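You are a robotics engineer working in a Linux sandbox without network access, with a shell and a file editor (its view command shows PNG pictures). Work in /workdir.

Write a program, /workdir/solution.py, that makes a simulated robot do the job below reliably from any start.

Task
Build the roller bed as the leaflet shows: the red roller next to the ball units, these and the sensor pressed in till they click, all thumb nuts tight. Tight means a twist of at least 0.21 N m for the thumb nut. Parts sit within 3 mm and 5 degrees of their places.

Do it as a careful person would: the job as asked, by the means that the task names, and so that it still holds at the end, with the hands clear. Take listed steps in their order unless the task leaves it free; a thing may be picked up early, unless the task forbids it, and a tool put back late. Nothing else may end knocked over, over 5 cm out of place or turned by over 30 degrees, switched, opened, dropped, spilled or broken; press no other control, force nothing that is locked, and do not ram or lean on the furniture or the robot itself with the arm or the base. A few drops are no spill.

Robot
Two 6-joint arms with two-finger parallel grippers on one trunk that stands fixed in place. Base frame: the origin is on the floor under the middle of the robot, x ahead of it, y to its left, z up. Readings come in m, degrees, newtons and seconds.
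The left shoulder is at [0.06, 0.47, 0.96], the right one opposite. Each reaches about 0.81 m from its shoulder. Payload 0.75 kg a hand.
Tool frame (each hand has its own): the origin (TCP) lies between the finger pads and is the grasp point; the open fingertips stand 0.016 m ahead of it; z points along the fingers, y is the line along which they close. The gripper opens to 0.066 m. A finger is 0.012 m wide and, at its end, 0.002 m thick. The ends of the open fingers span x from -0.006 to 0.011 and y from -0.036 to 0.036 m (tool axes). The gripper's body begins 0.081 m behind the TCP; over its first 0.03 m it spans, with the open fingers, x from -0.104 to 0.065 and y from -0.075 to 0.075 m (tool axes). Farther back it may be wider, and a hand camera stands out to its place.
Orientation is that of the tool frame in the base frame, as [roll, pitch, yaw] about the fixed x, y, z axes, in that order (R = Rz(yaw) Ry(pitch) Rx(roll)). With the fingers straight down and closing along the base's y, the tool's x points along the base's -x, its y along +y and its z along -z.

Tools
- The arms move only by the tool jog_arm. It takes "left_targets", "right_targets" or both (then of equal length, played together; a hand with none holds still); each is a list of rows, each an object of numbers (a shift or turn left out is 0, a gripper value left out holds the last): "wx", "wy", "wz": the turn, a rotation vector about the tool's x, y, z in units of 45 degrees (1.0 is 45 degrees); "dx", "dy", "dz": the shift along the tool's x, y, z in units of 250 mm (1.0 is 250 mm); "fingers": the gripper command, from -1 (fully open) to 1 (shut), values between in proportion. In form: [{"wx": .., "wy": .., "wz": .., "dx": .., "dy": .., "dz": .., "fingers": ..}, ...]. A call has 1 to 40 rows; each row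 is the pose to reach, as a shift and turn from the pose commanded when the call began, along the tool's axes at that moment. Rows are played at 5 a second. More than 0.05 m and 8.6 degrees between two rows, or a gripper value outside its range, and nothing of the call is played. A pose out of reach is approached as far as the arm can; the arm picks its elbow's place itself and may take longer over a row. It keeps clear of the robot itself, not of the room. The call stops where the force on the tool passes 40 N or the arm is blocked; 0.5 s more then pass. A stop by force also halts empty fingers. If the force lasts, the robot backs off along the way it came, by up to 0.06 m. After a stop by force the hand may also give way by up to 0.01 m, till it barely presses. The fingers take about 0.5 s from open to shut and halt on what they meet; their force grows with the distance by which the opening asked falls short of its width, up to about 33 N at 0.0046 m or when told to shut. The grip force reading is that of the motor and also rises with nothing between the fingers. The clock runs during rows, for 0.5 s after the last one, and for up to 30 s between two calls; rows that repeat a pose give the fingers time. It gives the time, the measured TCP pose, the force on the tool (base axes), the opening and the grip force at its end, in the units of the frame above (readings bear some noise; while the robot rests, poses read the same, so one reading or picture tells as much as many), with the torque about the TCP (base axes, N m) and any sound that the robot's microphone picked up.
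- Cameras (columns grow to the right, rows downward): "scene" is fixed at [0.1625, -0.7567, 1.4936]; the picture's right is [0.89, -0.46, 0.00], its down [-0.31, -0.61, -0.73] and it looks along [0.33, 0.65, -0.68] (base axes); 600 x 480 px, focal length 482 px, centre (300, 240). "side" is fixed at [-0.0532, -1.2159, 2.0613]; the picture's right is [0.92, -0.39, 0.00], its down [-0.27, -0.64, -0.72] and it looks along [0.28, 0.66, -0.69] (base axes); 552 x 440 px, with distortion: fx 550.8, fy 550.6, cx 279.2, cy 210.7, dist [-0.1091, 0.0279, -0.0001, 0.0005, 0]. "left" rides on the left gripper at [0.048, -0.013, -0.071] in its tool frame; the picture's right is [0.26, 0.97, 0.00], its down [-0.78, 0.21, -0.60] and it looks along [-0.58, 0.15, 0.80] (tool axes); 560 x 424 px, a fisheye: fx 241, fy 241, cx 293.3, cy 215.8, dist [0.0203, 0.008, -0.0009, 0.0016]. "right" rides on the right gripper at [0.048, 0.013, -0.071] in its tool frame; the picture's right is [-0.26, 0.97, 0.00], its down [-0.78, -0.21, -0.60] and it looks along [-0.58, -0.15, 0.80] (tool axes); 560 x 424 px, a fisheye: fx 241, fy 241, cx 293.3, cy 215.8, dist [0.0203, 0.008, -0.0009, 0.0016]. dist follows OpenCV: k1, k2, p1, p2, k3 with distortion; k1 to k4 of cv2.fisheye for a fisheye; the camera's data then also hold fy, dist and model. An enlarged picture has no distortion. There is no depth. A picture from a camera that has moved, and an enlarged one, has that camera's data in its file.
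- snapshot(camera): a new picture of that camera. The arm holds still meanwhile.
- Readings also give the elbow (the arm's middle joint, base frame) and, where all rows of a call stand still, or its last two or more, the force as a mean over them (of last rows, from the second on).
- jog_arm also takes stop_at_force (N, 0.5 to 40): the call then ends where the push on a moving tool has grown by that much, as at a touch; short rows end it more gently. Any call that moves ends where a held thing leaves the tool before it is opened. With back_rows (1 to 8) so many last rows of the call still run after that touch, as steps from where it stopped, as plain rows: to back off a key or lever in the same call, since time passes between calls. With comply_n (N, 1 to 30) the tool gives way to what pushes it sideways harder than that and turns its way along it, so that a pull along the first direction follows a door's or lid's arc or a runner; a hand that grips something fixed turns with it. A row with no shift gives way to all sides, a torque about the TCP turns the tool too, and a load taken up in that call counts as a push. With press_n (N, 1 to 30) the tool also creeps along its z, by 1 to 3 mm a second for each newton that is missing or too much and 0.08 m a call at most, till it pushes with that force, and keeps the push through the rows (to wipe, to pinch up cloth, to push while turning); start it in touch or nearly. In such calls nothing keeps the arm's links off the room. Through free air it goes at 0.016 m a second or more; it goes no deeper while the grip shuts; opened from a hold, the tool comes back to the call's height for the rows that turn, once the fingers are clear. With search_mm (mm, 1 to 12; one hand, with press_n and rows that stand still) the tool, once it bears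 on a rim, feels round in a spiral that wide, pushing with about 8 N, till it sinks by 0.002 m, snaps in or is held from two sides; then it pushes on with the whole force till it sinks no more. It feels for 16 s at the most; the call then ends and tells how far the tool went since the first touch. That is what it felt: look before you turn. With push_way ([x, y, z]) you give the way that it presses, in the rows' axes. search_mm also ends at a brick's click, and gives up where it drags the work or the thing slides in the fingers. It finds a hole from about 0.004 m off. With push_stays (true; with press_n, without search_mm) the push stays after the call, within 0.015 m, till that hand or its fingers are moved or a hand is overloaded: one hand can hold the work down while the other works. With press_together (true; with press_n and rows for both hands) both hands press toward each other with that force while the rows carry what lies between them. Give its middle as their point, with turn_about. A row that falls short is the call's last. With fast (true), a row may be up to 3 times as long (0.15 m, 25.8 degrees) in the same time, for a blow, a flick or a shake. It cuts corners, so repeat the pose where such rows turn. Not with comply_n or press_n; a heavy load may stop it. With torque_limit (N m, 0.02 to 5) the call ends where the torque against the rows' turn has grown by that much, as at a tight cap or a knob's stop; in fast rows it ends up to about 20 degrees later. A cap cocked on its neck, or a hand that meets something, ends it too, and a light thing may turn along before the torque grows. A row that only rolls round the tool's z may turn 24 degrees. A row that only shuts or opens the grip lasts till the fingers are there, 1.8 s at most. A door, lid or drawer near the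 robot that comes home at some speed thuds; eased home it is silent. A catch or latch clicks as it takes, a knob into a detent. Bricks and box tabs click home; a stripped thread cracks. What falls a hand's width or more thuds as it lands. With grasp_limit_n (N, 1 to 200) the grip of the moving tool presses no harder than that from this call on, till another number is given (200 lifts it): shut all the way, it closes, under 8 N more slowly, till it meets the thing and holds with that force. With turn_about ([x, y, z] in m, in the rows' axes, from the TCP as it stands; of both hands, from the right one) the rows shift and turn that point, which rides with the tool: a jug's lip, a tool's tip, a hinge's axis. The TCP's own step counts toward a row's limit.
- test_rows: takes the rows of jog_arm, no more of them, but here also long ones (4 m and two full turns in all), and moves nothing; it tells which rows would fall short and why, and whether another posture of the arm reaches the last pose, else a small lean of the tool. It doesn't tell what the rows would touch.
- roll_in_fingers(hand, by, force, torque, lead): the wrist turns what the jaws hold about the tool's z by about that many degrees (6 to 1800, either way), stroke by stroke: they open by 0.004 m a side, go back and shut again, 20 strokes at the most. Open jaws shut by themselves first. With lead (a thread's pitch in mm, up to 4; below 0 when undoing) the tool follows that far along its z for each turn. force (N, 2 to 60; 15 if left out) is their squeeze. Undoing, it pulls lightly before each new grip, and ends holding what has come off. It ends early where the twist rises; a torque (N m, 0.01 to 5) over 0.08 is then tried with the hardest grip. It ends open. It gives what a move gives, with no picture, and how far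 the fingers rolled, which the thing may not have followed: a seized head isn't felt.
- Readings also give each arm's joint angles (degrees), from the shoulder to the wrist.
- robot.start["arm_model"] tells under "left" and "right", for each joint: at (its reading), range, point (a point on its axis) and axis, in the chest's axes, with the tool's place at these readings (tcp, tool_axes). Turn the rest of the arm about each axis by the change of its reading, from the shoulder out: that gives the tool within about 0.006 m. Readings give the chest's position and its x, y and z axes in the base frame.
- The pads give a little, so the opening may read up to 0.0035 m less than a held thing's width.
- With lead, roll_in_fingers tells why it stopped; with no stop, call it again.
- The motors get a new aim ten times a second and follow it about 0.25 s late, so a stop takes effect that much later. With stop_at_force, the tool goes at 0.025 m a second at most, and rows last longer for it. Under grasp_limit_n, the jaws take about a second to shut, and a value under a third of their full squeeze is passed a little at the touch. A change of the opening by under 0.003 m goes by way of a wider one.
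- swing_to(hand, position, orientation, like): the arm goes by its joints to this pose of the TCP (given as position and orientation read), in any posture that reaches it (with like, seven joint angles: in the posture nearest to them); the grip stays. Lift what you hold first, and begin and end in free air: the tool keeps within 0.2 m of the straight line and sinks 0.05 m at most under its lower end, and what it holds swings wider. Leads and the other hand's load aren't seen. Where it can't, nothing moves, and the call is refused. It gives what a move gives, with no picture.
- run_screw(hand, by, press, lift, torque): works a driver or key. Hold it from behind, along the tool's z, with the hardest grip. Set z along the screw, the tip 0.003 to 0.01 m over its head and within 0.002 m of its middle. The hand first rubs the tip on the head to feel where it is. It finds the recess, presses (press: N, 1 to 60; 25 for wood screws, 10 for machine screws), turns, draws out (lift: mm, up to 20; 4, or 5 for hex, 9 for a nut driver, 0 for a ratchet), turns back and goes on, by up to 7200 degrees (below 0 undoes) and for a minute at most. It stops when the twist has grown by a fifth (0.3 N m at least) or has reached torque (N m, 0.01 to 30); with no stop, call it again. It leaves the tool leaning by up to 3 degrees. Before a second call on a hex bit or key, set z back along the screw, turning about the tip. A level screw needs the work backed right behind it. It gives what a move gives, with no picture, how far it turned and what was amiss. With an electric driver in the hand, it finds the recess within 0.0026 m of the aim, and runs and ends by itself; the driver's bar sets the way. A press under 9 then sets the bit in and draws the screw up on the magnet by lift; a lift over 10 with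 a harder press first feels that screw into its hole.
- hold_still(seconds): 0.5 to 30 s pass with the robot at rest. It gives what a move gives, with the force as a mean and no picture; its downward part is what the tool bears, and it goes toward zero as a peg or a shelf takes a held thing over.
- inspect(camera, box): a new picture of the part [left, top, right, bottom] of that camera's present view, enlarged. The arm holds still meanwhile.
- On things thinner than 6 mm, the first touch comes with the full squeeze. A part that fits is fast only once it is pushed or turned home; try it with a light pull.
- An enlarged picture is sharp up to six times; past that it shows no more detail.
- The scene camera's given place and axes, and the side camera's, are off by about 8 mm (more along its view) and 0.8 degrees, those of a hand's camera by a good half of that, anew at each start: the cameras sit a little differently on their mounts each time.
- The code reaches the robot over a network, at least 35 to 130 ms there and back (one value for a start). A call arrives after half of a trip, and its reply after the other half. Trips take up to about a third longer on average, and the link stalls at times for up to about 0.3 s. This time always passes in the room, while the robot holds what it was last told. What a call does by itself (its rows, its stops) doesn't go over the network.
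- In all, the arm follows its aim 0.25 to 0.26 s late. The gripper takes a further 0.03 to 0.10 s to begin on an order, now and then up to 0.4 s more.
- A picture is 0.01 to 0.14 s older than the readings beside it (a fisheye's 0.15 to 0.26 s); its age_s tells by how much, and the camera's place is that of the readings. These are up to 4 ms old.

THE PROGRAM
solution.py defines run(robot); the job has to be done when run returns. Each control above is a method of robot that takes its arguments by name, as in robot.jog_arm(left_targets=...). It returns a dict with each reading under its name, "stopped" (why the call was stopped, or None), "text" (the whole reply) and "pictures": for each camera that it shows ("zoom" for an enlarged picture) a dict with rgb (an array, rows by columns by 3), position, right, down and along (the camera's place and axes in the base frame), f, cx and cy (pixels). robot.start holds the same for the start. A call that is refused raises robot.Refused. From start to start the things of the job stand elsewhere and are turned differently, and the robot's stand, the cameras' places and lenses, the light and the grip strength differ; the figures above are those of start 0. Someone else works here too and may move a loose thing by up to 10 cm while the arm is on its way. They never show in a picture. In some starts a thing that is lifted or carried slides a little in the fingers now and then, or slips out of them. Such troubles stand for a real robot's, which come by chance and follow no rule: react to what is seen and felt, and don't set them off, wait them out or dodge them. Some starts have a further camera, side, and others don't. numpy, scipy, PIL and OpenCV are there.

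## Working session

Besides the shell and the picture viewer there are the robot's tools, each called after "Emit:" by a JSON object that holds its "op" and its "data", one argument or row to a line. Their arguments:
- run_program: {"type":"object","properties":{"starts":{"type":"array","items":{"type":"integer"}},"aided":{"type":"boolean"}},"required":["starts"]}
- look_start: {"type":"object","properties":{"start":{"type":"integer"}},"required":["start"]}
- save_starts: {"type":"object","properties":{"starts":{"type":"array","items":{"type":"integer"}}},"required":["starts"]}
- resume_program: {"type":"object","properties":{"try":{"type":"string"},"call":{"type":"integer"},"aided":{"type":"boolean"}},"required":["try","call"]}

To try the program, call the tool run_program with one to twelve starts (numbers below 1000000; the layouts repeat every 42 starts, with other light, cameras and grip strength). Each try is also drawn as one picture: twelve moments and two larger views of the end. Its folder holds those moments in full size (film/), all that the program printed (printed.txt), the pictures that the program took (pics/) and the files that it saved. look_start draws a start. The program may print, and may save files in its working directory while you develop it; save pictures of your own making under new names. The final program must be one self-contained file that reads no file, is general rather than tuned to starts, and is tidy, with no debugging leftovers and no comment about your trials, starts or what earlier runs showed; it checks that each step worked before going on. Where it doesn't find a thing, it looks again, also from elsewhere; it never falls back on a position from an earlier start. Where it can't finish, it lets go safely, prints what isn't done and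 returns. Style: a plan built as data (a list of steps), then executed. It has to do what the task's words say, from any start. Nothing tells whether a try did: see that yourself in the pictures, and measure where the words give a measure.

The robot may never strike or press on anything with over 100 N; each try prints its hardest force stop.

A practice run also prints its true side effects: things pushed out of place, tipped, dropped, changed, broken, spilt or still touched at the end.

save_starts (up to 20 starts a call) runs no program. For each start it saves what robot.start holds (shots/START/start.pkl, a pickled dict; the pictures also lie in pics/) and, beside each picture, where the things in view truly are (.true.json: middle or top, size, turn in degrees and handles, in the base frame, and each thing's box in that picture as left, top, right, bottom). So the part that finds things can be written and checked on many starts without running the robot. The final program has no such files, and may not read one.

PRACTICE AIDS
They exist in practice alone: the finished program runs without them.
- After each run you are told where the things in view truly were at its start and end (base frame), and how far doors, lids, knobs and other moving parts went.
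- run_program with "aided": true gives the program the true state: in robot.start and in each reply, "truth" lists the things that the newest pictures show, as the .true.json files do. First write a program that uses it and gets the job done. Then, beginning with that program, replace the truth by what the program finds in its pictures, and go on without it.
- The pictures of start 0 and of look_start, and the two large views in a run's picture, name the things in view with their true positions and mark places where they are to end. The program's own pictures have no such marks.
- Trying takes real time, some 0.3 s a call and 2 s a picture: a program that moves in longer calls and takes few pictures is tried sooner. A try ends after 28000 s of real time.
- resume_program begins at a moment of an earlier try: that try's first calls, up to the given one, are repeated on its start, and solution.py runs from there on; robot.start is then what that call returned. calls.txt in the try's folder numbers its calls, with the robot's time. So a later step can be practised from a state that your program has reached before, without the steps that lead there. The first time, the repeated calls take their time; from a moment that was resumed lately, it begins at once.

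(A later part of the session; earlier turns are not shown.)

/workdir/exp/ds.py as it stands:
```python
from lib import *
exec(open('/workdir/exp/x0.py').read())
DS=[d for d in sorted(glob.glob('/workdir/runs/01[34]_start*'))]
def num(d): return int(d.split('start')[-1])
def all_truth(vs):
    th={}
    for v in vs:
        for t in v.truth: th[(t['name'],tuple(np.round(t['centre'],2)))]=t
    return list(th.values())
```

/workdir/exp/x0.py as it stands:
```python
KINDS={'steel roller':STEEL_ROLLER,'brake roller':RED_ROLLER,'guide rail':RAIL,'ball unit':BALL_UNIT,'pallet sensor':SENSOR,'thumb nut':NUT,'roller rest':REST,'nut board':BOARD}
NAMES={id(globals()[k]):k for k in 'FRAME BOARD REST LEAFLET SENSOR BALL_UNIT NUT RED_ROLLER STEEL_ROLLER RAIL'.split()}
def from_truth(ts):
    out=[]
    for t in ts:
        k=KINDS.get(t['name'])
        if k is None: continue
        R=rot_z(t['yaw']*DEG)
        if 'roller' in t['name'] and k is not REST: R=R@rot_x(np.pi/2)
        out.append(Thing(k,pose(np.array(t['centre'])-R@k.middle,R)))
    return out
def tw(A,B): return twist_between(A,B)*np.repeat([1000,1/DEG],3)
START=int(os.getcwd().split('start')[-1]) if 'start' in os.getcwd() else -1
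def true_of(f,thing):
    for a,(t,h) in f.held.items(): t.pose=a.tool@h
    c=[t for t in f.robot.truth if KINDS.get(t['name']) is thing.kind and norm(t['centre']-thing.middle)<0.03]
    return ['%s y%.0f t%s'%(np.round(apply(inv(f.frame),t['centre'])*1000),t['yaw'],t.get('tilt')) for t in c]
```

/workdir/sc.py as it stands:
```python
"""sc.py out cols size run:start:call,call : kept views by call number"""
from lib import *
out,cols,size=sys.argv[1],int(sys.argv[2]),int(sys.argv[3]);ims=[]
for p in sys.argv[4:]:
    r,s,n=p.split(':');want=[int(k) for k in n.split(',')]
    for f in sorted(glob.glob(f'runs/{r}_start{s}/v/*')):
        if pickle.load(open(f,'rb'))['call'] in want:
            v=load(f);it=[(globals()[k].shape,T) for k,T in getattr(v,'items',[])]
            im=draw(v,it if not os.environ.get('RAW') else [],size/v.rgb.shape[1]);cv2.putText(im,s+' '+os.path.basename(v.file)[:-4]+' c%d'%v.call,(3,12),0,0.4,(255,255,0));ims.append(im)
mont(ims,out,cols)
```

```bash
cd /workdir && ./lg 012 16 "sight|close |stock" | tail -75 | cut -c1-170
```

```text
[31 57 4] left [0.16 -0.1 0.05 -1.14 -2.43 -4] [3.95 0.52 -0.81 1.27 8.03 -2.02] [482.17 17.89 738.97] [1 8 2 1 1 1 2 2 2 4 1 1 1 1 1]
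[32 61 4] plan thumb nut cost inf theta 0 rooms 0.0 15.6
[32 61 4] plan thumb nut cost 0.40 theta 0 rooms 7.5 15.6
[34 65 4] refit thumb nut score 0.98 105 [5.74 -1.14 -0.72 -0.23 -0.28 -0.45]
[38 71 4] at grasp [0.3 -0.63 -0.01 -0.06 0.02 0.01] F [3 2 -0.9] M [-0.11 0.16 -0.04] open 37.0 0.2
[39 72 4] shut [0.75 -0.29 -0.14 0.08 -0.16 -0.02] F [3.85 3.94 -0.18] M [-0.11 0.22 -0.07] open 26.7 33.0
[41 75 4] lifted F [0.4 0.5 1.4] M [-0.14 0.19 -0.06] open 26.7 32.5
[42 75 4] inhand thumb nut score 0.93 83 [1.36 0.3 -0.14 -0.27 -0.53 0.36]
[45 78 4] inhand thumb nut score 0.98 82 [-0.03 -0.07 -0.04 -0.52 0.24 0.05]
[50 86 4] hover True [0.47 -0.15 3.7 -0.02 0.08 -0.06] F [-4 -3.4 -0.7] M [0.17 -0.14 -0.02] open 26.7 32.7
[52 87 5] down -4 [0.32 0.75 -3.11 0.03 -0.03 -0.07] F [1.3 1.5 0.4] M [-0.11 0.16 -0.02] open 26.7 33.3
[53 89 5] down -8 [0.29 0.27 -7.03 0.02 -0.07 -0.25] F [-0.3 -2 3] M [0.15 -0.01 -0.01] open 26.4 33.0
[54 89 5] on thumb nut score 0.99 80 [-0.14 -0.18 -0.09 -0.58 0.53 0.64]
[54 89 5] rel goal [0.17 0.11 -7.12 0.09 0.85 113.33]
[54 89 5] TRUTH [([0.403, -0.13, 0.813], 114.0, 0)]
[54 89 5] range -70 70
[55 94 5] turned [0.2 0.27 -6.81 0.05 -0.38 0.23] F [4.1 2.9 1] M [-0.28 0.07 0.07] open 26.4 33.4
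[57 95 5] turned thumb nut score 0.92 105 [-0.04 0.05 0.18 -0.02 -0.65 20.89]
[57 95 5] rel goal [0.13 0.16 -6.94] [-0.41 0.58]
[57 95 5] TRUTH [([0.403, -0.13, 0.813], 45.0, 0)]
[60 106 5] turned [0.15 0.03 -6.01 0.12 -0.29 0.07] F [-2.9 -4.5 0.6] M [0.22 -0.18 0.02] open 26.7 32.7
[62 108 5] turned thumb nut score 0.91 106 [0.02 0.02 -0.46 -0.07 0.07 -0.73]
[62 108 5] rel goal [0.15 0.18 -7.4] [-0.33 0.66]
[62 108 5] TRUTH [([0.403, -0.13, 0.813], -91.0, 0)]
[65 119 5] turned [1.02 -0.26 -7.15 0.05 -0.14 0.04] F [2.6 1.4 2.7] M [-0.11 0.22 0] open 26.4 33.2
[67 120 5] turned thumb nut score 0.94 105 [0.03 -0.11 -0.37 0.09 -0.11 1.55]
[67 120 5] rel goal [0.18 0.07 -7.78] [-0.46 0.56]
[67 120 5] TRUTH [([0.403, -0.13, 0.813], 135.0, 0)]
[70 131 5] turned [0.18 0.15 -7.42 0.18 -0.13 0.14] F [-0.6 -2 1] M [0.26 -0.16 0.01] open 26.7 32.6
[72 132 5] turned thumb nut score 0.92 106 [-0.2 0.18 -0.26 -0.01 0.04 -0.7]
[72 132 5] rel goal [-0.02 0.25 -8.03] [-0.41 0.57]
[72 132 5] TRUTH [([0.403, -0.13, 0.812], 0.0, 0)]
[75 144 5] turned [0.13 0.05 -8.38 0.13 -0.2 0.03] F [1.4 1.1 1.1] M [0.22 -0.09 0] open 26.4 33.0
[77 145 5] turned thumb nut score 0.95 105 [-0.08 -0.11 -0.33 -0.01 0.03 1.01]
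[77 145 5] rel goal [-0.1 0.14 -8.36] [-0.39 0.58]
[77 145 5] TRUTH [([0.403, -0.13, 0.812], -134.0, 0)]
[80 156 5] turned [-0.32 0.54 -7.26 0.16 -0.16 0.24] F [1.3 1.8 4] M [-0.11 0.24 -0.01] open 26.7 33.1
[82 157 5] turned thumb nut score 0.96 105 [0.14 0.2 -0.36 0.02 -0.06 0.05]
[82 157 5] rel goal [0.04 0.34 -8.72] [-0.45 0.56]
[82 157 5] TRUTH [([0.403, -0.13, 0.811], 91.0, 0)]
[85 168 5] turned [0.75 -0.1 -7.87 0.15 -0.21 0.14] F [-1.9 -3.1 3.5] M [-0.13 0.01 0.08] open 26.4 32.8
[87 170 5] turned thumb nut score 0.93 105 [0.05 -0.13 -0.16 0.08 -0.12 1.78]
[87 170 5] rel goal [0.09 0.21 -8.87] [-0.58 0.47]
[87 170 5] TRUTH [([0.403, -0.13, 0.811], -43.0, 0)]
[90 181 5] turned [-0.67 0.72 -8.94 -0.05 -0.12 0.42] F [-5.5 -4.4 3.4] M [0.05 -0.23 0.04] open 26.7 33.6
[92 182 6] turned thumb nut score 0.94 104 [0.01 0.18 -0.53 -0.15 0.12 -0.43]
[92 182 6] rel goal [0.09 0.39 -9.41] [-0.46 0.62]
[92 182 6] TRUTH [([0.403, -0.13, 0.811], -177.0, 0)]
[95 193 6] turned [0.6 -0.08 -8.63 0.2 -0.24 0.14] F [-1.5 -2.2 3.3] M [0.2 -0.1 0] open 26.4 32.6
[97 194 6] turned thumb nut score 0.94 105 [0.1 -0.27 -0.41 0.19 -0.15 1.43]
[97 194 6] rel goal [0.2 0.12 -9.82] [-0.62 0.42]
[97 194 6] TRUTH [([0.403, -0.13, 0.81], 48.0, 0)]
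[100 206 6] turned [0.2 0.09 -10.17 0.13 -0.2 0.12] F [-4 -3.2 0.1] M [0.17 -0.16 0.02] open 26.7 33.5
[102 207 6] turned thumb nut score 0.94 102 [0.05 0.01 -0.45 0.08 -0.08 0.14]
[102 207 6] rel goal [0.24 0.13 -10.27] [-0.7 0.33]
[102 207 6] TRUTH [([0.403, -0.13, 0.81], -87.0, 0)]
[103 208 6] centred F [0.3 0.6 -2.3] M [0.19 -0.1 -0.04] open 35.6 0.1
[104 276 6] ['time: 276.3', 'fingers rolled: 620.0', 'strokes: 4']
[104 276 6] rolled [-2.01 -8.79 -17.96 1.93 3.29 -156.15] F [4.52 4.72 0.06] M [-0.1 0.12 -0.01] open 66.0 0.1
[105 276 6] rolled thumb nut score 0.92 106 [-0.02 0.11 6.18 0.09 0.49 6.77]
[105 276 6] rel goal [0.22 0.24 -11.78]
[105 276 6] TRUTH [([0.403, -0.13, 0.808], 11.0, 0)]
[106 361 6] STOPPED roll_in_fingers the twist at the wrist rose to the torque asked for
[106 361 6] ['time: 361.4', 'fingers rolled: 244.0', 'strokes: 4', 'stopped: the twist at the wrist rose to the torque asked for']
[106 361 6] rolled [-2.72 -0.86 -35.21 0.2 3.54 -141.33] F [-0.57 -0.54 -0.14] M [0.14 -0.23 0.01] open 66.0 0.0
[107 361 6] rolled thumb nut score 0.23 71 [-1.99 -2.86 -0.23 0.97 -1.45 6.11]
[107 361 6] rel goal [-1.77 -2.62 -35.44]
[107 361 6] TRUTH [([0.403, -0.13, 0.807], 124.0, 0)]
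[108 409 6] STOPPED roll_in_fingers the grip shut on nothing
[108 409 6] ['time: 409.2', 'fingers rolled: 0.0', 'strokes: 0', 'stopped: the grip shut on nothing']
[108 409 6] rolled [3.31 -4.76 -33.87 0.31 0.4 -19.35] F [-1.08 -2.74 2.48] M [-0.22 -0.07 -0.09] open 33.7 14.9
[109 409 6] rolled thumb nut score 0.23 82 [0.51 -1.28 0.24 0.46 -0.51 1.15]
[109 409 6] rel goal [-1.26 -3.9 -33.63]
[109 409 6] TRUTH [([0.403, -0.13, 0.807], 124.0, 0)]
[110 411 6] STOPPED jog_arm stopped in row 6 (right hand): the force on the tool passed its limit at 60 N (the readings are from after the stop); the commanded pose is no
```

```bash
cd /workdir && for d in 015_start0 015_start11 015_start8 016_start8 017_start8; do echo == $d; grep -c . runs/$d/log.txt; done; ./lg 017 8 "sight|close |stock" | tail -60 | cut -c1-170
```

```text
== 015_start0
930
== 015_start11
667
== 015_start8
702
== 016_start8
0
== 017_start8
89
[18 2249 0] turn 456 [105.0] tq [0.01 0.16 -0.04] about tool 0.04 F [-8.38 -6.11 4.88] lag [-0.2 0.68 -0.37 -0.27 -0.65 0.11] 26.2
[20 2252 0] turn 452 [102.0] tq [0.02 0.04 -0.08] about tool 0.08 F [-12.47 -9.5 4.78] lag [-0.24 0.48 -0.29 -0.14 -1.09 -0] 26.2
[22 2254 0] turn 448 [98.0] tq [-0.35 0.43 0.02] about tool -0.02 F [-2.78 -1.17 9.87] lag [-0.12 0.51 0.27 -0.16 -0.93 0.28] 26.2
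[24 2257 0] turn 444 [94.0] tq [-0.1 0.37 -0.07] about tool 0.07 F [-3.04 -1.82 6.93] lag [-0.13 0.54 0.24 -0.07 -0.87 -0.05] 26.2
[26 2260 0] turn 440 [90.0] tq [-0.29 0.28 -0.03] about tool 0.03 F [-1.44 -0.51 8.95] lag [-0.21 0.59 0.16 0.19 -0.66 -0.06] 26.2
[28 2263 0] turn 436 [87.0] tq [0.02 0.12 -0.04] about tool 0.04 F [-5.24 -3.81 4.12] lag [-0.2 0.6 0.13 0.06 -0.63 -0.08] 26.2
[30 2266 0] turn 432 [83.0] tq [-0.07 0.16 0.02] about tool -0.02 F [-4.54 -3.35 4.96] lag [-0.16 0.57 0.13 0.07 -0.51 0.13] 26.2
[32 2268 1] turn 428 [80.0] tq [-0.01 0.01 0.01] about tool -0.01 F [-4.73 -4.06 5.04] lag [-0.15 0.56 0.15 0.08 -0.51 0.15] 26.2
[34 2271 1] turn 424 [76.0] tq [-0.01 0 -0.01] about tool 0.01 F [-5.11 -3.87 4.89] lag [-0.16 0.57 0.13 0.17 -0.49 0.19] 26.2
[36 2274 1] turn 420 [72.0] tq [0.02 -0.1 -0.01] about tool 0.01 F [-4.05 -3.15 3.46] lag [-0.12 0.56 0.15 0.21 -0.49 0.07] 26.2
[38 2277 1] turn 416 [68.0] tq [0.09 -0.01 -0.01] about tool 0.01 F [-3.65 -2.92 3.46] lag [-0.1 0.57 0.16 0.3 -0.49 -0.16] 26.2
[40 2279 1] turn 412 [64.0] tq [-0.09 -0.06 0.01] about tool -0.01 F [-4.04 -3.36 5.46] lag [-0.13 0.56 0.16 0.41 -0.46 -0.01] 26.2
[42 2282 1] turn 408 [60.0] tq [-0.04 0.16 0.03] about tool -0.03 F [-3.55 -2.89 5.86] lag [-0.08 0.55 0.18 0.25 -0.45 -0.14] 26.2
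[44 2285 1] turn 404 [56.0] tq [0.06 0.26 0.05] about tool -0.05 F [-2 -2.48 4.18] lag [0.1 0.55 0.17 0.3 -0.44 0.07] 26.2
[46 2288 1] turn 400 [52.0] tq [-0.02 0.23 0.03] about tool -0.03 F [-0.34 -0.93 4.56] lag [0.11 0.56 0.14 0.33 -0.43 0.01] 26.2
[48 2290 1] turn 396 [48.0] tq [-0.14 -0.32 0.07] about tool -0.07 F [-4.49 -4.87 4.67] lag [0.23 0.52 0.19 0.3 -0.48 0.37] 26.2
[50 2293 1] turn 392 [44.0] tq [0.11 0.15 0.03] about tool -0.03 F [-1.59 -2.88 4.76] lag [0.23 0.51 0.23 0.42 -0.54 0.11] 26.2
[52 2296 1] turn 388 [40.0] tq [-0.02 0.29 0.06] about tool -0.06 F [0.55 -0.8 6.04] lag [0.32 0.54 0.16 0.25 -0.45 0.28] 26.2
[54 2299 1] turn 384 [36.0] tq [0.11 -0.01 0.01] about tool -0.01 F [-4 -4.72 4.61] lag [0.29 0.48 0.26 0.4 -0.56 0.06] 26.2
[56 2302 1] turn 380 [33.0] tq [-0.4 -0.14 0.07] about tool -0.07 F [-2.09 -2.94 5.98] lag [0.41 0.48 0.23 0.16 -0.54 0.97] 26.2
[58 2304 1] turn 376 [29.0] tq [0.07 0 0.02] about tool -0.02 F [-3.65 -3.79 4.98] lag [0.39 0.48 0.23 0.04 -0.6 0.41] 26.2
[60 2307 1] turn 372 [25.0] tq [-0.31 0.29 0.07] about tool -0.07 F [-0.24 -1.5 8.17] lag [0.39 0.46 0.25 0.34 -0.6 0.48] 26.2
[62 2310 1] turn 368 [21.0] tq [-0.19 0.34 0.08] about tool -0.08 F [0.06 -1.59 10.43] lag [0.42 0.52 0.18 0.34 -0.53 0.28] 26.2
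[64 2312 1] turn 364 [17.0] tq [-0.14 -0.16 0.12] about tool -0.12 F [0.52 -1.61 10.64] lag [0.41 0.57 0.09 0.39 -0.43 0.7] 26.2
[66 2315 1] turn 360 [13.0] tq [-0.2 0.28 0.09] about tool -0.09 F [0.91 -1.08 8.61] lag [0.42 0.57 0.06 0.4 -0.36 0.59] 26.2
[68 2318 1] turn 356 [9.0] tq [-0.22 0.25 0.01] about tool -0.01 F [-1.24 -2.63 7.84] lag [0.45 0.56 0.08 0.33 -0.46 0.31] 26.2
[70 2321 1] turn 352 [5.0] tq [-0.13 0.26 0.14] about tool -0.14 F [0.62 -1.05 8.51] lag [0.47 0.57 0.02 0.43 -0.41 0.53] 26.2
[72 2324 1] turn 348 [1.0] tq [0.11 0.05 0.06] about tool -0.06 F [-3.13 -4.2 5.46] lag [0.55 0.53 0.08 0.26 -0.52 0.71] 26.2
[74 2326 1] turn 344 [-3.0] tq [-0.16 0.29 0.09] about tool -0.09 F [0.77 -1.32 8.68] lag [0.57 0.59 0.01 0.3 -0.48 1] 26.2
[76 2329 1] turn 340 [-7.0] tq [-0.02 0.24 0.15] about tool -0.15 F [-1.94 -3.64 8.71] lag [0.56 0.56 0.07 0.34 -0.61 0.92] 26.2
[78 2332 1] turn 336 [-10.0] tq [-0.19 0.19 0.13] about tool -0.13 F [-1.81 -3.76 8.3] lag [0.56 0.56 0.06 0.34 -0.62 1.01] 25.8
[80 2335 1] turn 332 [-14.0] tq [-0.14 0.22 0.17] about tool -0.17 F [-2.17 -3.99 8.4] lag [0.54 0.56 0.07 0.45 -0.66 1.17] 25.8
[82 2338 1] turn 328 [-17.0] tq [-0.23 0.29 0.23] about tool -0.23 F [-2.42 -4.09 10.04] lag [0.54 0.51 0.09 0.51 -0.69 1.54] 25.8
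[84 2340 1] turn 324 [-20.0] tq [-0.11 0.22 0.26] about tool -0.26 F [-2.76 -4.33 10.24] lag [0.53 0.48 0.16 0.62 -0.8 1.61] 25.8
[86 2343 1] turn 320 [-23.0] tq [0.04 0.03 0.27] about tool -0.27 F [-4.74 -6.44 8.26] lag [0.64 0.48 0.15 0.41 -0.84 1.91] 25.8
[88 2346 1] turn 316 [-26.0] tq [-0.01 0.12 0.29] about tool -0.29 F [-5.51 -7.22 9.41] lag [0.62 0.45 0.18 0.53 -0.91 1.92] 25.8
[90 2349 1] turn 312 [-29.0] tq [-0.24 0.36 0.36] about tool -0.36 F [-0.58 -3.57 10.48] lag [0.62 0.54 -0.02 0.53 -0.69 2.32] 26.2
[92 2351 1] turn 308 [-31.0] tq [-0.15 0.19 0.37] about tool -0.37 F [-3.45 -5.71 10.62] lag [0.65 0.55 -0.16 0.53 -0.76 2.73] 26.2
[94 2354 1] turn 304 [-33.0] tq [-0.17 0.21 0.44] about tool -0.44 F [-1.19 -4.45 9.37] lag [0.7 0.57 -0.2 0.54 -0.7 2.91] 26.2
[96 2357 1] turn 300 [-34.0] tq [-0.23 0.14 0.48] about tool -0.48 F [-5.83 -7.77 9.98] lag [0.79 0.51 -0.58 0.54 -0.82 3.11] 26.2
[98 2360 1] turn 296 [-34.0] tq [-0.03 0.24 0.34] about tool -0.34 F [-5.15 -7.95 11.94] lag [0.92 0.52 -0.15 0.54 -1.06 2.02] 26.2
[100 2362 1] turn 292 [-34.0] tq [-0.27 0.27 0.34] about tool -0.34 F [-3.47 -6.63 11.88] lag [1.03 0.63 -0.4 0.44 -0.98 2.35] 25.8
[102 2365 1] turn 288 [-35.0] tq [-0.15 0.2 0.4] about tool -0.40 F [-9.65 -12.47 10.14] lag [1.06 0.6 -1.03 0.61 -1.24 2.53] 25.5
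[104 2368 1] turn 284 [-35.0] tq [0.05 -0.02 0.42] about tool -0.42 F [-14.36 -16.66 6.32] lag [1.08 0.52 -0.91 0.65 -1.53 2.79] 25.5
[106 2371 1] undo 285 [-35.0] tq [-0.27 0.22 0.33] about tool -0.33 F [-9.19 -11.8 9.48] lag [1.15 0.56 -0.99 0.53 -1.45 1.75] 25.5
[108 2374 1] undo 286 [-35.0] tq [0.04 -0.15 0.23] about tool -0.23 F [-13.48 -15.04 6.3] lag [1.15 0.53 -0.95 0.51 -1.53 0.86] 25.1
[110 2376 1] undo 287 [-35.0] tq [-0.1 0 0.13] about tool -0.13 F [-13.1 -14.3 7.83] lag [1.18 0.51 -0.91 0.51 -1.54 0.61] 25.1
[112 2379 1] undo 288 [-35.0] tq [-0.12 0.03 0.13] about tool -0.13 F [-13.43 -14.65 7.74] lag [1.2 0.52 -0.92 0.53 -1.52 0.51] 25.1
[114 2382 1] undo 289 [-35.0] tq [-0.13 -0.01 0.11] about tool -0.11 F [-13.16 -14.27 7.89] lag [1.22 0.53 -0.92 0.52 -1.5 0.58] 25.1
[116 2384 1] undo 290 [-34.0] tq [-0.1 0.06 0.11] about tool -0.11 F [-13.22 -14.48 7.56] lag [1.27 0.52 -0.88 0.45 -1.5 0.62] 24.7
[118 2387 1] undo 291 [-34.0] tq [-0.16 0.06 0.1] about tool -0.10 F [-11.79 -13.73 8.24] lag [1.24 0.49 -0.86 0.54 -1.5 0.28] 24.7
[120 2390 1] undo 292 [-34.0] tq [-0.18 0.12 0.12] about tool -0.12 F [-10.93 -13.13 7.51] lag [1.26 0.5 -0.86 0.53 -1.48 0.29] 24.7
[122 2393 1] undo 293 [-33.0] tq [-0.18 0.14 0.07] about tool -0.07 F [-11.05 -12.89 8.01] lag [1.3 0.5 -0.88 0.44 -1.44 0.28] 24.3
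[124 2396 1] undo 294 [-33.0] tq [-0.27 0.16 0.12] about tool -0.12 F [-10.98 -13.06 7.65] lag [1.32 0.48 -0.87 0.42 -1.43 0.35] 24.3
[126 2398 1] undo 295 [-32.0] tq [-0.23 0.17 0.08] about tool -0.08 F [-10.99 -13.16 7.85] lag [1.33 0.49 -0.85 0.45 -1.41 0.29] 24.3
[128 2401 1] undo 296 [-32.0] tq [-0.26 0.27 0.04] about tool -0.04 F [-9.41 -12.1 8.33] lag [1.37 0.51 -0.83 0.39 -1.35 0.18] 24.3
[129 2403 1] STOPPED jog_arm stopped in row 6 (right hand): the held thing left the tool; the commanded pose is now the measured one
[130 2404 1] undone 321 [-28.0] tq [0.05 -0.13 0.04] about tool -0.04 F [-0.46 -0.44 -0.23] lag [-0 -0.02 0.03 -0 -0.05 -0] 0.0
[131 2410 1] None
[132 2411 1] limit 321 [-28.0] tq [-0.18 0.14 -0.02] about tool 0.02 F [6.51 -2.94 -3.29] lag [2.32 -0.89 -0.18 0.93 -0.09 -0.22] 0.0
```

```bash
cd /workdir && W=170 ./rng 018 169 79 175 "sight" | head -70
```

```text
[79 142 11] stock guide rail 1.46 [374.76 33.94 747] 1.0
[79 142 11] stock guide rail 1.45 [451.52 12.84 747] 1.0
[79 142 12] stock red roller 1.35 [600.36 287.55 756.89] 0.01
[79 142 15] stock steel roller 1.11 [623.8 510.2 757.66] -0.03
[79 142 15] stock steel roller 1.04 [567.42 192.86 756.4] -0.01
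[79 142 15] stock steel roller 1.00 [614.64 335.44 756.73] -0.01
[79 142 15] stock steel roller 0.94 [583.05 241.5 757.48] -0.03
[79 142 17] stock board 1.37 [502.94 -368.65 748] 1.0
[79 142 19] stock roller rest 1.31 [597.34 289.68 745.5] 1.0
[79 142 22] stock thumb nut 1.36 [439.58 -393.36 764.5] 1.0
[79 142 22] stock thumb nut 1.36 [442.19 -247.53 748.5] 1.0
[79 142 22] stock thumb nut 1.36 [473.93 -492.33 750.46] 0.96
[79 142 22] stock thumb nut 0.93 [412.61 -354.95 753.22] -0.01
[79 142 25] stock sensor 1.05 [710.92 -330.37 752.65] 1.0
[79 142 33] stock ball unit 1.21 [541.19 -428.6 760.3] 1.0
[79 142 33] stock ball unit 1.02 [734.76 -208.15 754.3] 1.0
[79 142 33] STEP press in the sensor
[81 172 34] study sensor 0.91 0.76 [-0.51 -0.45 -2.01] [0 0 1]
[82 172 35] leg sensor right 25 cost 0.7+1.1 then 0.0 [140 0 24] [0 0 1]
[84 177 35] close right sensor 0.00 n 169 [1.4 1.42 -0.02 0.01 -0.02 0]
[84 177 35] TROUBLE the sensor is not under the hand
[88 184 36] stock sensor 0.93 [700.83 -257.47 750.75] -0.15
[88 184 36] STEP press in the sensor
[90 189 37] study sensor 0.70 0.87 [1.53 0.14 -4.22] [0.1 -0.99 0]
[92 194 38] study sensor 0.85 0.82 [2.81 1.64 -5.6] [0.1 -1 -0]
[93 194 47] leg sensor right 90 cost 33.7+0.8 then 6.1 [480.3 -201.94 10.02] [-0 1 0]
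[95 211 47] close right sensor 0.73 n 165 [0.83 0.97 -0.96 0.24 0.02 0.19]
[101 221 47] at grip [0.39 -0.08 -1.25]
[102 222 47] shut [16.5]
[105 226 47] close right sensor 0.72 n 106 [0.15 0 -0.45 0.14 0.01 -0.01]
[107 231 47] close right sensor 0.81 n 104 [0.13 0.07 -0.23 -0 -0.28 -0.33]
[108 234 47] set down [-1.24 0.2 1.66] [-0.5 0.4 3]
[112 241 48] study sensor 0.86 0.92 [0.29 -4.85 0.17] [1 -0.01 -0]
[114 248 49] study sensor 0.83 0.93 [0.38 -4.63 -0.19] [1 0 0]
[115 248 50] leg sensor right 50 cost 1.4+2.2 then 0.0 [140 0 24] [0 0 1]
[117 253 50] close right sensor 0.62 n 168 [-1.09 0.42 -1.93 -0 3.96 0.06]
[123 263 50] at grip [-1.05 0.31 -0.77]
[124 264 50] shut [16.5]
[127 267 51] close right sensor 0.53 n 110 [0.66 -0.17 0.02 0.03 -5.14 0.26]
[128 267 51] wider 0.56 [-1.46 -0.61 -1.8 -0.12 2.39 -1.59]
[132 277 51] close right sensor 0.81 n 114 [-0.23 -0.41 0.06 -0.17 -0 -0]
[136 283 51] hover [-0.14 0.32 -0.28] ['[147 -2 52] y-147 t7']
[137 285 51] lowered [-2.75 -0.43 -8.87] [-2.3 0.3 3.9]
[138 287 51] pushed [-2.74 -0.42 -8.75] [-4.5 -1.2 6.7]
[141 289 51] close right sensor 0.79 n 114 [-0.12 -0.39 0.03 -0.23 0.05 -0]
[150 301 51] hover [3.15 0.66 3.41] ['[148 -4 48] y-147 t7']
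[151 303 51] lowered [-3.27 -0.53 -9.08] [0.9 -1.3 2.4]
[152 305 51] pushed [-3.22 -0.46 -8.95] [0.3 -0.4 6.3]
[155 306 51] close right sensor 0.81 n 115 [0 0.27 -0.04 0.14 0.12 -0]
[156 308 51] hover [-0.19 0.25 -0.63] ['[146 -2 52] y-147 t7']
[157 310 51] lowered [-3.02 -2.4 -8.9] [3.2 1.4 1.8]
[158 312 51] pushed [-0.36 -2.69 -2.23] [5.3 3.1 -0.1]
[159 313 51] down [-0.54 -2.95 -1.85] [-3.5 1.2 1.3]
[160 315 51] press 6 [-0.19 -3.02 -0.59] [4.14 4.5 6.1]
[161 316 51] press 11 [-0.38 -3.02 0.39] [11.63 7.13 5.65]
[162 318 51] press 16 [-0.35 -3 0.6] [17.21 8.74 9.64]
[163 319 51] press 21 [-0.62 -3.13 0.72] [1.14 4.05 20]
[168 328 52] seated? sensor 0.69 [-0.53 1.17 0.29] 0.1
[171 335 52] SOUND heard: snap
[173 339 52] STEP press in the far ball unit
[175 342 53] study ball unit 0.75 1.00 [2.3 1.49 -3.01] [-0.01 -0 1]
```

```bash
cd /workdir && W=170 ./rng 018 180 100 330 "sight" | head -110
```

```text
[101 220 35] hover [-0.06 -0.28 -0.42] ['[142 -5 50] y16 t0']
[102 222 35] lowered [0.09 -0.16 -2] [1.3 -0.3 -2.2]
[103 224 35] SOUND heard: snap
[103 224 35] down [-0.29 -0.07 -0.1] [3.5 2.3 -2.4]
[105 228 35] STEP press in the far ball unit
[107 230 36] study ball unit 0.78 1.00 [-6.3 -3.87 -3.28] [-0.01 0 1]
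[108 230 39] leg ball unit right 10 cost 0.2+1.0 then 0.0 [140 36 24] [0 0 1]
[110 237 39] close right ball unit 0.76 n 167 [0.56 0.06 -0.76 0.67 -1.84 -0]
[112 242 39] at grip [-0.05 0.1 -0.27]
[113 243 39] shut [22.3]
[116 246 39] close right ball unit 0.87 n 104 [-0.7 -0.6 0.96 -0.3 -0.77 -0.01]
[117 249 39] STOPPED jog_arm stopped in row 8 (right hand): the held thing left the tool; the commanded pose is now the measured one
[117 249 39] TROUBLE stopped in row 8 (right hand): the held thing left the tool; the commanded pose is now the measured one
[120 253 65] stock ball unit 0.80 [583.83 -234.76 756.24] 0.93
[158 355 111] stock steel roller 0.73 [402.56 143.77 789.66] -0.01
[158 355 111] STEP press in the far ball unit
[161 390 113] study steel roller 0.67 1.00 [-11.09 -13.82 32.59] [-0 1 -0.01]
[162 390 116] leg steel roller left -100 cost 0.3+0.3 then 0.0 [-260.4 -189.46 16.49] [0.71 0.71 0]
[164 398 116] close left steel roller 0.55 n 186 [6.03 -4.31 -8.35 0.53 0 0.01]
[166 403 116] at grip [0.42 -0.2 -0.11]
[167 404 116] shut [0.0]
[167 404 116] TROUBLE the fingers have missed the steel roller
[180 439 152] stock steel roller 0.88 [472.97 -231.75 755.7] -0.08
[180 439 152] STEP press in the far ball unit
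[182 468 152] study ball unit 0.74 1.00 [1.67 -1.67 -0.25] [-0.03 0.01 1]
[183 468 156] leg ball unit right 10 cost 0.1+1.0 then 0.0 [140 36 24] [0 0 1]
[185 475 156] close right ball unit 0.81 n 165 [0.06 0.96 0.13 0.42 -1.53 -0]
[187 479 156] at grip [-0.16 0.77 0.71]
[188 481 156] shut [22.599999999999998]
[191 484 156] close right ball unit 0.82 n 106 [-0.94 -0.2 0.4 -0.54 -0.03 0.02]
[195 491 156] close right ball unit 0.62 n 115 [-3.35 0.77 -0.18 1.73 7.61 0.05]
[203 503 156] hover [0.02 -0.45 -0.63] ['[143 32 53] y-136 t7']
[204 506 156] lowered [-0.65 -1.32 -8.45] [-2.7 -2.8 5.7]
[205 508 156] pushed [-1.88 -1.53 -8.23] [-5.4 -4.6 5.4]
[208 509 156] close right ball unit 0.72 n 107 [2.68 -0.58 0.84 -0.82 -5.53 -0.02]
[215 520 156] hover [-0.17 0.17 0.01] ['[144 32 53] y-137 t1']
[216 522 156] lowered [0.06 0.25 -1.32] [-0.4 0.3 -1.9]
[217 524 156] SOUND heard: snap
[217 524 156] down [-0.39 -0.25 0.67] [0.9 -0.9 -1.3]
[219 528 156] STEP press in the near ball unit
[221 530 157] study ball unit 0.75 1.00 [-8.98 10.8 9.1] [0.81 -0.59 -0.01]
[223 536 158] study ball unit 0.64 1.00 [-9.58 13.36 7.1] [0.82 -0.56 -0.07]
[225 536 158] glance misses steel roller [0.47 -0.23 0.76] 0.19085745513439178 177
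[227 541 159] TROUBLE things have been moved
[227 541 159] STEP press in the near ball unit
[229 545 160] study ball unit 0.75 1.00 [0.27 0.81 -0.37] [0.81 -0.59 -0.01]
[231 550 161] study ball unit 0.65 1.00 [0.24 2.69 -2.36] [0.81 -0.59 -0.01]
[233 550 161] glance misses steel roller [0.47 -0.23 0.76] 0.14069290459156036 160
[235 555 162] stock drops steel roller [0.47 -0.23 0.76]
[273 652 230] stock steel roller 0.72 [402.69 143.96 790.69] -0.01
[273 652 230] TROUBLE things have been moved
[273 652 230] STEP press in the near ball unit
[276 688 232] study steel roller 0.68 1.00 [-11.16 -14.05 32.27] [-0 1 -0.01]
[277 688 235] leg steel roller left -100 cost 0.3+0.3 then 0.0 [-260.68 -189.06 16.14] [0.71 0.7 0]
[279 697 235] close left steel roller 0.55 n 186 [6.4 -4.19 -8.48 0.25 0 0.09]
[281 701 235] at grip [-0.77 -0.06 0.33]
[282 703 235] shut [0.0]
[282 703 235] TROUBLE the fingers have missed the steel roller
[295 740 273] stock steel roller 0.90 [474.17 -231.84 755.17] -0.07
[295 740 273] STEP press in the near ball unit
[297 768 274] study ball unit 0.75 1.00 [0.44 0.31 -0.53] [0.81 -0.59 -0]
[299 773 275] study ball unit 0.64 1.00 [0.1 2.23 -2.48] [0.81 -0.59 -0]
[301 773 275] glance misses steel roller [0.47 -0.23 0.76] 0.13486379384994507 156
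[303 778 276] TROUBLE things have been moved
[303 778 276] STEP press in the near ball unit
[305 782 277] study ball unit 0.76 1.00 [0.09 -0.21 0.22] [0.81 -0.59 -0.01]
[307 788 278] study ball unit 0.64 1.00 [-0.29 1.8 -1.84] [0.81 -0.59 -0]
[309 788 278] glance misses steel roller [0.47 -0.23 0.76] 0.11967290192842484 153
[311 793 278] TROUBLE things have been moved
[311 793 278] STEP press in the near ball unit
[313 796 279] study ball unit 0.75 1.00 [-0.27 -0.04 0.34] [0.81 -0.59 -0]
[315 802 280] study ball unit 0.63 1.00 [-0.48 2.07 -1.44] [0.81 -0.59 -0]
[317 802 281] glance misses steel roller [0.47 -0.23 0.76] 0.16916398704051971 165
[319 807 281] TROUBLE things have been moved
[319 807 281] STEP press in the near ball unit
[321 811 282] study ball unit 0.75 1.00 [0.61 0.66 0.74] [0.81 -0.59 -0]
[323 817 283] study ball unit 0.65 1.00 [-0.38 2.14 -1.5] [0.81 -0.59 -0]
[325 817 283] glance misses steel roller [0.47 -0.23 0.76] 0.16215060651302338 161
[327 822 284] TROUBLE things have been moved
[327 822 284] STEP press in the near ball unit
[329 825 284] study ball unit 0.75 1.00 [-0.83 -1.03 0.32] [0.81 -0.59 -0.01]
```

```bash
cd /workdir && cat lib.py exp/sv.py exp/m12.py exp/chk.py py tmp/ed.py; ls exp exp/worlds; nproc
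```

```text
import glob,pickle,json,sys,time,os
import numpy as np
np.set_printoptions(precision=2,suppress=True,linewidth=200)
for _f in sorted(glob.glob('/workdir/src/*.py')): exec(compile(open(_f).read(),_f,'exec'))
exec(compile(open('/workdir/exp/fm.py').read(),'fm','exec'))
from mont import mont
def dbg(*a): pass
def keep(*a,**k): pass
def truth(s):
    th={}
    for f in glob.glob(f'/workdir/shots/{s}/pics/*.true.json'):
        for t in json.load(open(f))['things']: th[(t['name'],tuple(t['centre']))]=t
    return list(th.values())
def load(f):
    d=pickle.load(open(f,'rb'));v=View.__new__(View);v.__dict__.update(d);v.rgb=cv2.imdecode(d['jpg'],1);v.usable=cv2.imdecode(d['mask'],0);v._images={};v._reduced={};v.file=f;return v
def views(pat): return [load(f) for f in sorted(glob.glob(pat))]
"""cells for the surveys of full runs"""
exec(open('exp/ds.py').read());import lib,re
def cell2(d,lo=0,hi=80):
    c=Lookout.__new__(Lookout);c.held={};c.sought_in_vain=[];c.upset=False
    vs=[load(f) for f in sorted(glob.glob(d+'/v/*tile*')) if lo<=pickle.load(open(f,'rb'))['call']<=hi];c.calibration=type('C',(),dict(frame=vs[0].frame))
    p=[np.array(l.split('[')[-1].split(']')[0].split(),float) for l in open(d+'/log.txt') if '] leaflet' in l][-1]
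    f='exp/worlds/%d.pkl'%(num(d)%42);T=pose(p)
    if os.path.exists(f):
        W=pickle.load(open(f,'rb'));T=vs[0].frame@inv(W['frame'])@dict(W['things'])['LEAFLET'];c.note=(p,T[:3,3])
    c.leaflet=Thing(LEAFLET,T);c.things=[c.leaflet];return c,vs
__name__='x';exec(open('exp/m9.py').read())
for d in DS[int(sys.argv[1])::2]:
    c,vs=cell(d);c.sought_in_vain=[];c.upset=len(sys.argv)>2;tr=from_truth(all_truth(vs));t0=time.time();R={}
    old=Lookout.recognise
    def rec(s,thing,*a):
        f=old(s,thing,*a);k=thing.kind;m=apply(f.pose,k.middle)
        e,i=min((norm(t.middle-m),i) for i,t in enumerate(tr) if t.kind is k)
        if e<0.018 or e>0.03+k.radius: key=(k.name,i if e<0.018 else -1);R[key]=max(R.get(key,0),f.score)
        return f
    Lookout.recognise=rec;c.take_stock(vs,0.62);Lookout.recognise=old
    miss=[(t.kind.name,np.round(t.middle,3)) for t in tr if min([norm(t.middle-u.middle) for u in c.things if u.kind is t.kind]+[1])>0.019]
    print(num(d),'%.0fs'%(time.time()-t0),len(c.things),miss,*['%s %s/%.2f'%(n[:5],'%.2f'%min([v for (k,i),v in R.items() if k==n and i>=0]),R.get((n,-1),0)) for n in('ball unit','steel roller','guide rail','thumb nut')])
"""compare the first survey's stock in a log with the true start"""
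from lib import *
import re
N={'steel roller':'steel roller','brake roller':'red roller','guide rail':'guide rail','ball unit':'ball unit','pallet sensor':'sensor','thumb nut':'thumb nut','roller rest':'roller rest','nut board':'board'}
for d in sorted(glob.glob('runs/%s_start*'%sys.argv[1])):
    s=int(d.split('start')[1]);got=[]
    for l in open(d+'/log.txt'):
        if 'STEP press' in l: break
        m=re.match(r'\[.*?\] stock ([a-z ]+) ([\d.]+) \[(.*)\]',l)
        if m: got.append((m[1],float(m[2]),np.array(m[3].split(),float)))
    tr=[(N[t['name']],np.array(t['centre'])*1000) for t in truth(s%42) if t['name'] in N]
    print(s,len(got),'missed',[(k,p) for k,p in tr if not any(k==n and norm(p-q)<22 for n,_,q in got)],'false',[(n,r,q) for n,r,q in got if not any(k==n and norm(p-q)<22 for k,p in tr)],'low',[(n,r) for n,r,q in got if r<0.9])
#!/bin/sh
PYTHONPATH=/workdir:$PYTHONPATH exec python3 "$@"
import re
def sub(f,a,b,n=1):
    s=open(f).read();assert s.count(a)>=1,(f,a);assert n!=1 or s.count(a)==1,(f,a,s.count(a));open(f,'w').write(s.replace(a,b))
exp:
a1.py
a2.py
a3.py
a4.py
a5.py
a6.py
a7.py
a8.py
cal.pkl
cal2.pkl
chk.py
ds.py
e1.py
e2.py
e3.py
e4.py
e5.py
e5m.py
fm.py
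frames.pkl
g1.py
g2.py
g3.py
geo.py
kin0.py
m1.py
m10.py
m11.py
m12.py
m13.py
m2.py
m3.py
m4.py
m5.py
m6.py
m7.py
m8.py
m9.py
m9s.py
map.py
mount_0_left.pkl
mount_0_right.pkl
mount_12_left.pkl
mount_12_right.pkl
mount_2_left.pkl
mount_2_right.pkl
nt.py
p1.py
p2.py
p3.py
pl.py
sv.py
t1.py
t1o.py
w.py
worlds
x0.py
x1.py
x2.py
x3.py
x4.py

exp/worlds:
1.pkl
10.pkl
12.pkl
13.pkl
14.pkl
17.pkl
19.pkl
2.pkl
3.pkl
4.pkl
6.pkl
7.pkl
8.pkl
9.pkl
2
```

```bash
cd /workdir && ./py sc.py tmp/a.png 3 420 018:180:161,164,431,445,556,618 && ls runs/018_start180/v | wc -l
```

```text
405
```

View /workdir/tmp/a.png

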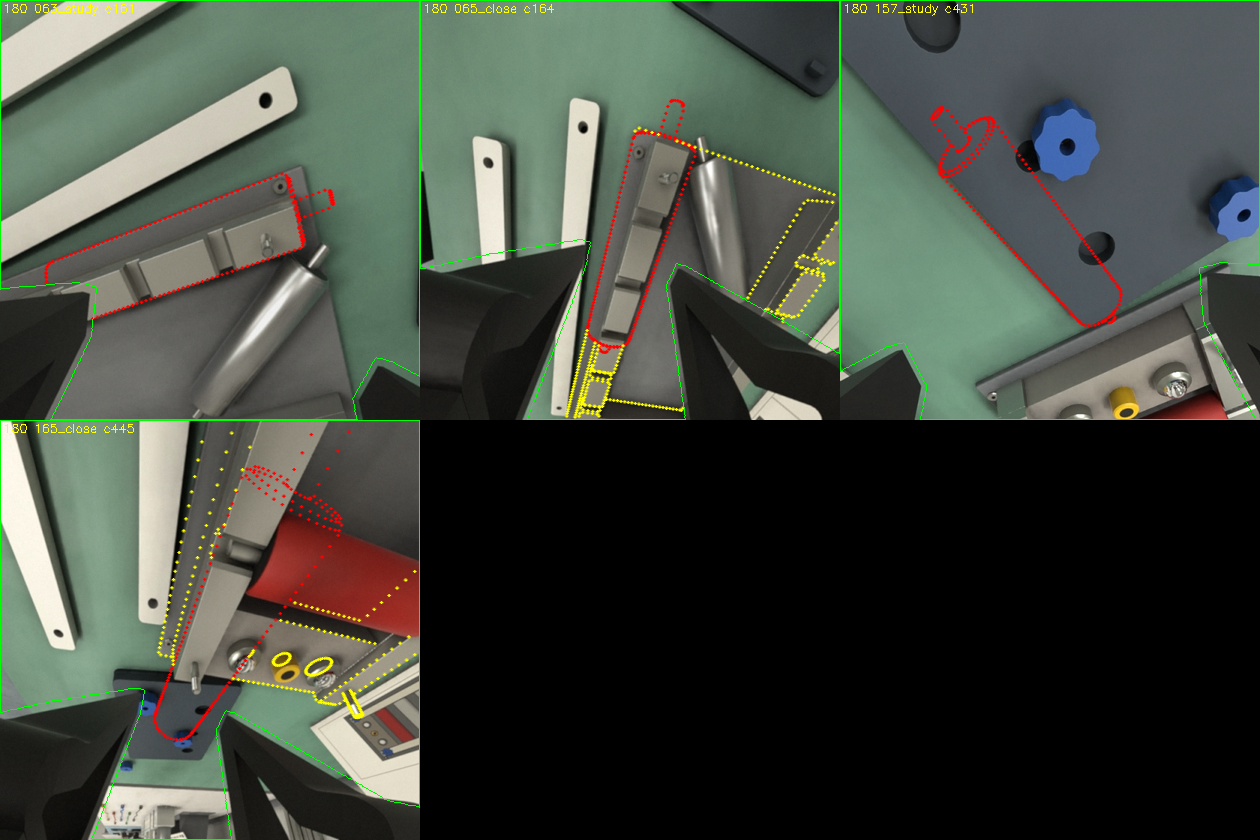

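```bash
cd /workdir && cat exp/ds.py exp/m9.py exp/fm.py exp/m13.py | cut -c1-260
```

```text
from lib import *
exec(open('/workdir/exp/x0.py').read())
DS=[d for d in sorted(glob.glob('/workdir/runs/01[34]_start*'))]
def num(d): return int(d.split('start')[-1])
def all_truth(vs):
    th={}
    for v in vs:
        for t in v.truth: th[(t['name'],tuple(np.round(t['centre'],2)))]=t
    return list(th.values())
exec(open('exp/ds.py').read());import lib
def cell(d):
    c=Lookout.__new__(Lookout);c.held={};vs=views(d+'/v/*tile*');c.calibration=type('C',(),dict(frame=vs[0].frame));v=views(d+'/v/*leaf*')[0];g=v.frame[:3,3]+(0.17,0,0)
    f=max((fit_edges([v],LEAFLET.shape,T,[.02,.02,.003,.01,.01,.1],(8,6,4,3,2)) for T in search_edges(v,LEAFLET.shape,[pose(g,rot_z(a*DEG)) for a in range(-28,29,4)],grid(0.1,0.2,0.008))[:3]),key=lambda f:f.score)
    assert f.score>.7;c.leaflet=Thing(LEAFLET,f.pose);c.things=[c.leaflet];return c,vs
if __name__=='__main__':
  R={}
  for d in DS[int(sys.argv[1])::2]:
    c,vs=cell(d);tr=from_truth(all_truth(vs));t0=time.time()
    def note(_,kind,fit,taken):
        e=min([norm(t.middle-apply(fit.pose,kind.middle)) for t in tr if t.kind is kind]+[1])
        if not taken: R.setdefault((kind.name,e<0.018),[]).append((round(fit.score,2),round(float(fit.mark),2),num(d),round(e*1000)))
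    lib.dbg=note;c.take_stock(vs)
    miss=[(t.kind.name,np.round(t.middle,3)) for t in tr if min([norm(t.middle-u.middle) for u in c.things if u.kind is t.kind]+[1])>0.018]
    print(num(d),'%.0fs'%(time.time()-t0),len(c.things),miss)
  pickle.dump(R,open('tmp/R%s.pkl'%sys.argv[1],'wb'))
G0=dict(sx=150,sy=72,wx=170,wi=61,wo=83,wz=45,s0=84,pitch=52,sw=4.5,ch=1.7,chz=1.8,sz=34,hx=140,hy=36,hr=9.2,sr=6.1,bz=34,bx0=112,bx1=168,by=61,px0=-180,px1=180,py=95,pz=6,stud=27,studr=2.7)
def frame_shape_g(g=G0):
    g=type('G',(),g); s=Shape(5)
    s.box((g.px0,g.px1),(-g.py,g.py),(0,g.pz)); s.rectangle((g.px0,g.px1),(-g.py,g.py),g.pz)
    s.box((g.bx0,g.bx1),(-g.by,g.by),(g.pz,g.bz))
    for x in (g.bx0,g.bx1):
        for z in (g.pz,g.bz): s.lines((x,-g.by,z),(x,g.by,z))
    for y,r in ((-g.hy,g.hr),(0,g.sr),(g.hy,g.hr)): s.circle(r,g.bz,g.hx,y)
    slots=[g.s0-g.pitch*k for k in range(5)][::-1]
    ends=[-g.wx]+[x+k*g.sw for x in slots for k in(-1,1)]+[g.wx]
    for side in(-1,1):
        ys=(side*g.wi,side*g.wo)
        s.box((-g.wx,g.wx),ys,(g.pz,g.sz))
        for x in slots:
            for y in ys: s.lines((x-g.sw,y,g.sz),(x+g.sw,y,g.sz))
            for k in(-1,1): s.lines((x+k*g.sw,ys[0],g.sz),(x+k*g.sw,ys[1],g.sz))
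        for y in ys:
            for x in(-g.wx,g.wx): s.lines((x,y,g.pz),(x,y,g.sz))
        s.rectangle((-g.wx,g.wx),ys,g.pz)
        for a,b in zip(ends[::2],ends[1::2]):
            s.box((a,b),ys,(g.sz-1,g.wz-g.chz)); s.box((a+g.ch,b-g.ch),ys,(g.sz,g.wz))
            s.rectangle((a+g.ch,b-g.ch),ys,g.wz)
            for x in(a,b): s.lines((x,ys[0],g.sz),(x,ys[0],g.wz-g.chz),(x,ys[1],g.wz-g.chz),(x,ys[1],g.sz))
        for x in(-g.sx,g.sx):
            s.cylinder(g.studr,g.wz,g.wz+g.stud,x,side*g.sy); s.circle(g.studr-0.5,g.wz+g.stud,x,side*g.sy)
    return s
def draw(view,items,scale=2,box=None):
    im=cv2.resize(view.rgb,None,fx=scale,fy=scale,interpolation=cv2.INTER_CUBIC)
    cols=[(255,0,0),(255,255,0),(255,0,255),(0,255,255)]
    for k,(shape,T) in enumerate(items):
        _,px,_=visible_edges(view,shape,T,[o for j,o in enumerate(items) if j!=k])
        for u in px: cv2.circle(im,tuple(int(round(c)) for c in ((u+0.5)*scale-0.5)*8),8,cols[k%4],-1,cv2.LINE_AA,3)
    cs,_=cv2.findContours(cv2.resize(view.usable,None,fx=scale,fy=scale),cv2.RETR_LIST,cv2.CHAIN_APPROX_NONE); cv2.drawContours(im,cs,-1,(0,255,0),1)
    if box is not None: im=im[int(box[1]*scale):int(box[3]*scale),int(box[0]*scale):int(box[2]*scale)]
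    return im
def oriented(view,sigma,bins=8):
    im=view.smooth(0.8); gx=cv2.Sobel(im,cv2.CV_32F,1,0)/4; gy=cv2.Sobel(im,cv2.CV_32F,0,1)/4
    a=(gx*gx).sum(2);b=(gx*gy).sum(2);c=(gy*gy).sum(2); m=np.sqrt(a+c); ang=0.5*np.arctan2(2*b,a-c); m=np.clip((m-4)/12,0,1)
    maps=np.array([cv2.GaussianBlur((m*np.cos(ang-k*np.pi/bins)**8).astype(np.float32),(0,0),sigma) for k in range(bins)])
    return maps-np.roll(maps,bins//2,0)*0.5
def search(view,shape,cands,grid,sigma):
    maps=oriented(view,sigma);out=[];h,w=view.usable.shape
    for T in cands:
        own,_,n=visible_edges(view,shape,T); k=max(1,len(own)//250); own,n=own[::k],n[::k]
        if len(own)<20: continue
        b=np.round(np.arctan2(n[:,1],n[:,0])/np.pi*8).astype(int)%8
        px=np.round(view.project(apply(T,own)[None]+grid[:,None])).astype(int)
        sc=maps[b[None],np.clip(px[...,1],0,h-1),np.clip(px[...,0],0,w-1)].mean(1)
        i=sc.argmax(); out.append((sc[i],shifted(T,grid[i])))
    return sorted(out,key=lambda o:-o[0])
def find_frame(v,F):
    grid=np.array([(x,y,0) for x in np.arange(-0.16,0.16,0.008) for y in np.arange(-0.22,0.22,0.008)])
    c=search(v,F,[pose((0.5,0,BENCH),rot_z(a*DEG)) for a in np.arange(-108,-71,3)],grid,2.0)
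    fits=[fit_edges([v],F,T,[.02,.02,.012,.015,.015,.05],(5,4,3,2)) for _,T in c[:3]]
    return max(fits,key=lambda f:f.score)
__name__='x';exec(open('exp/m9.py').read())
ims=[]
for n,K,P in ((91,STEEL_ROLLER,(.43,.1)),(93,STEEL_ROLLER,(.45,.12)),(138,STEEL_ROLLER,(.47,.14)),(90,BALL_UNIT,(.5,0))):
    d=[d for d in DS if num(d)==n][0]
    c,vs=cell(d);c.sought_in_vain=[];c.upset=True;W=pickle.load(open('tmp/worlds_bak/%d.pkl'%(n%42),'rb'))
    c.things+=[Thing(globals()[k],T) for k,T in W['things'] if k!='LEAFLET']
    t=min(c.loose(K),key=lambda t:norm(t.middle[:2]-P));c.things.remove(t);print(n,'removed',t.middle*1000,apply(inv(c.frame),t.middle)*1000)
    old=Lookout.recognise;R=[]
    def rec(s,thing,sight,view,*a):
        f=old(s,thing,sight,view,*a);R.append((f.score,f,view));return f
    Lookout.recognise=rec;lib.dbg=print;c.take_stock(vs,0.62);Lookout.recognise=old
    for sc,f,v in sorted(R,key=lambda r:-r[0])[:2]:
        m=apply(f.pose,K.middle);print('  %.2f'%sc,f.count,apply(inv(c.frame),m)*1000,f.pose[:3,2])
        im=draw(v,[(K.shape,f.pose)],1);u=v.project(m).astype(int);h=int(K.radius*1500+60);im=np.pad(im,((h,h),(h,h),(0,0)));ims.append(cv2.resize(im[u[1]:u[1]+2*h,u[0]:u[0]+2*h],(280,280)))
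mont(ims,'tmp/a.png',4)
```

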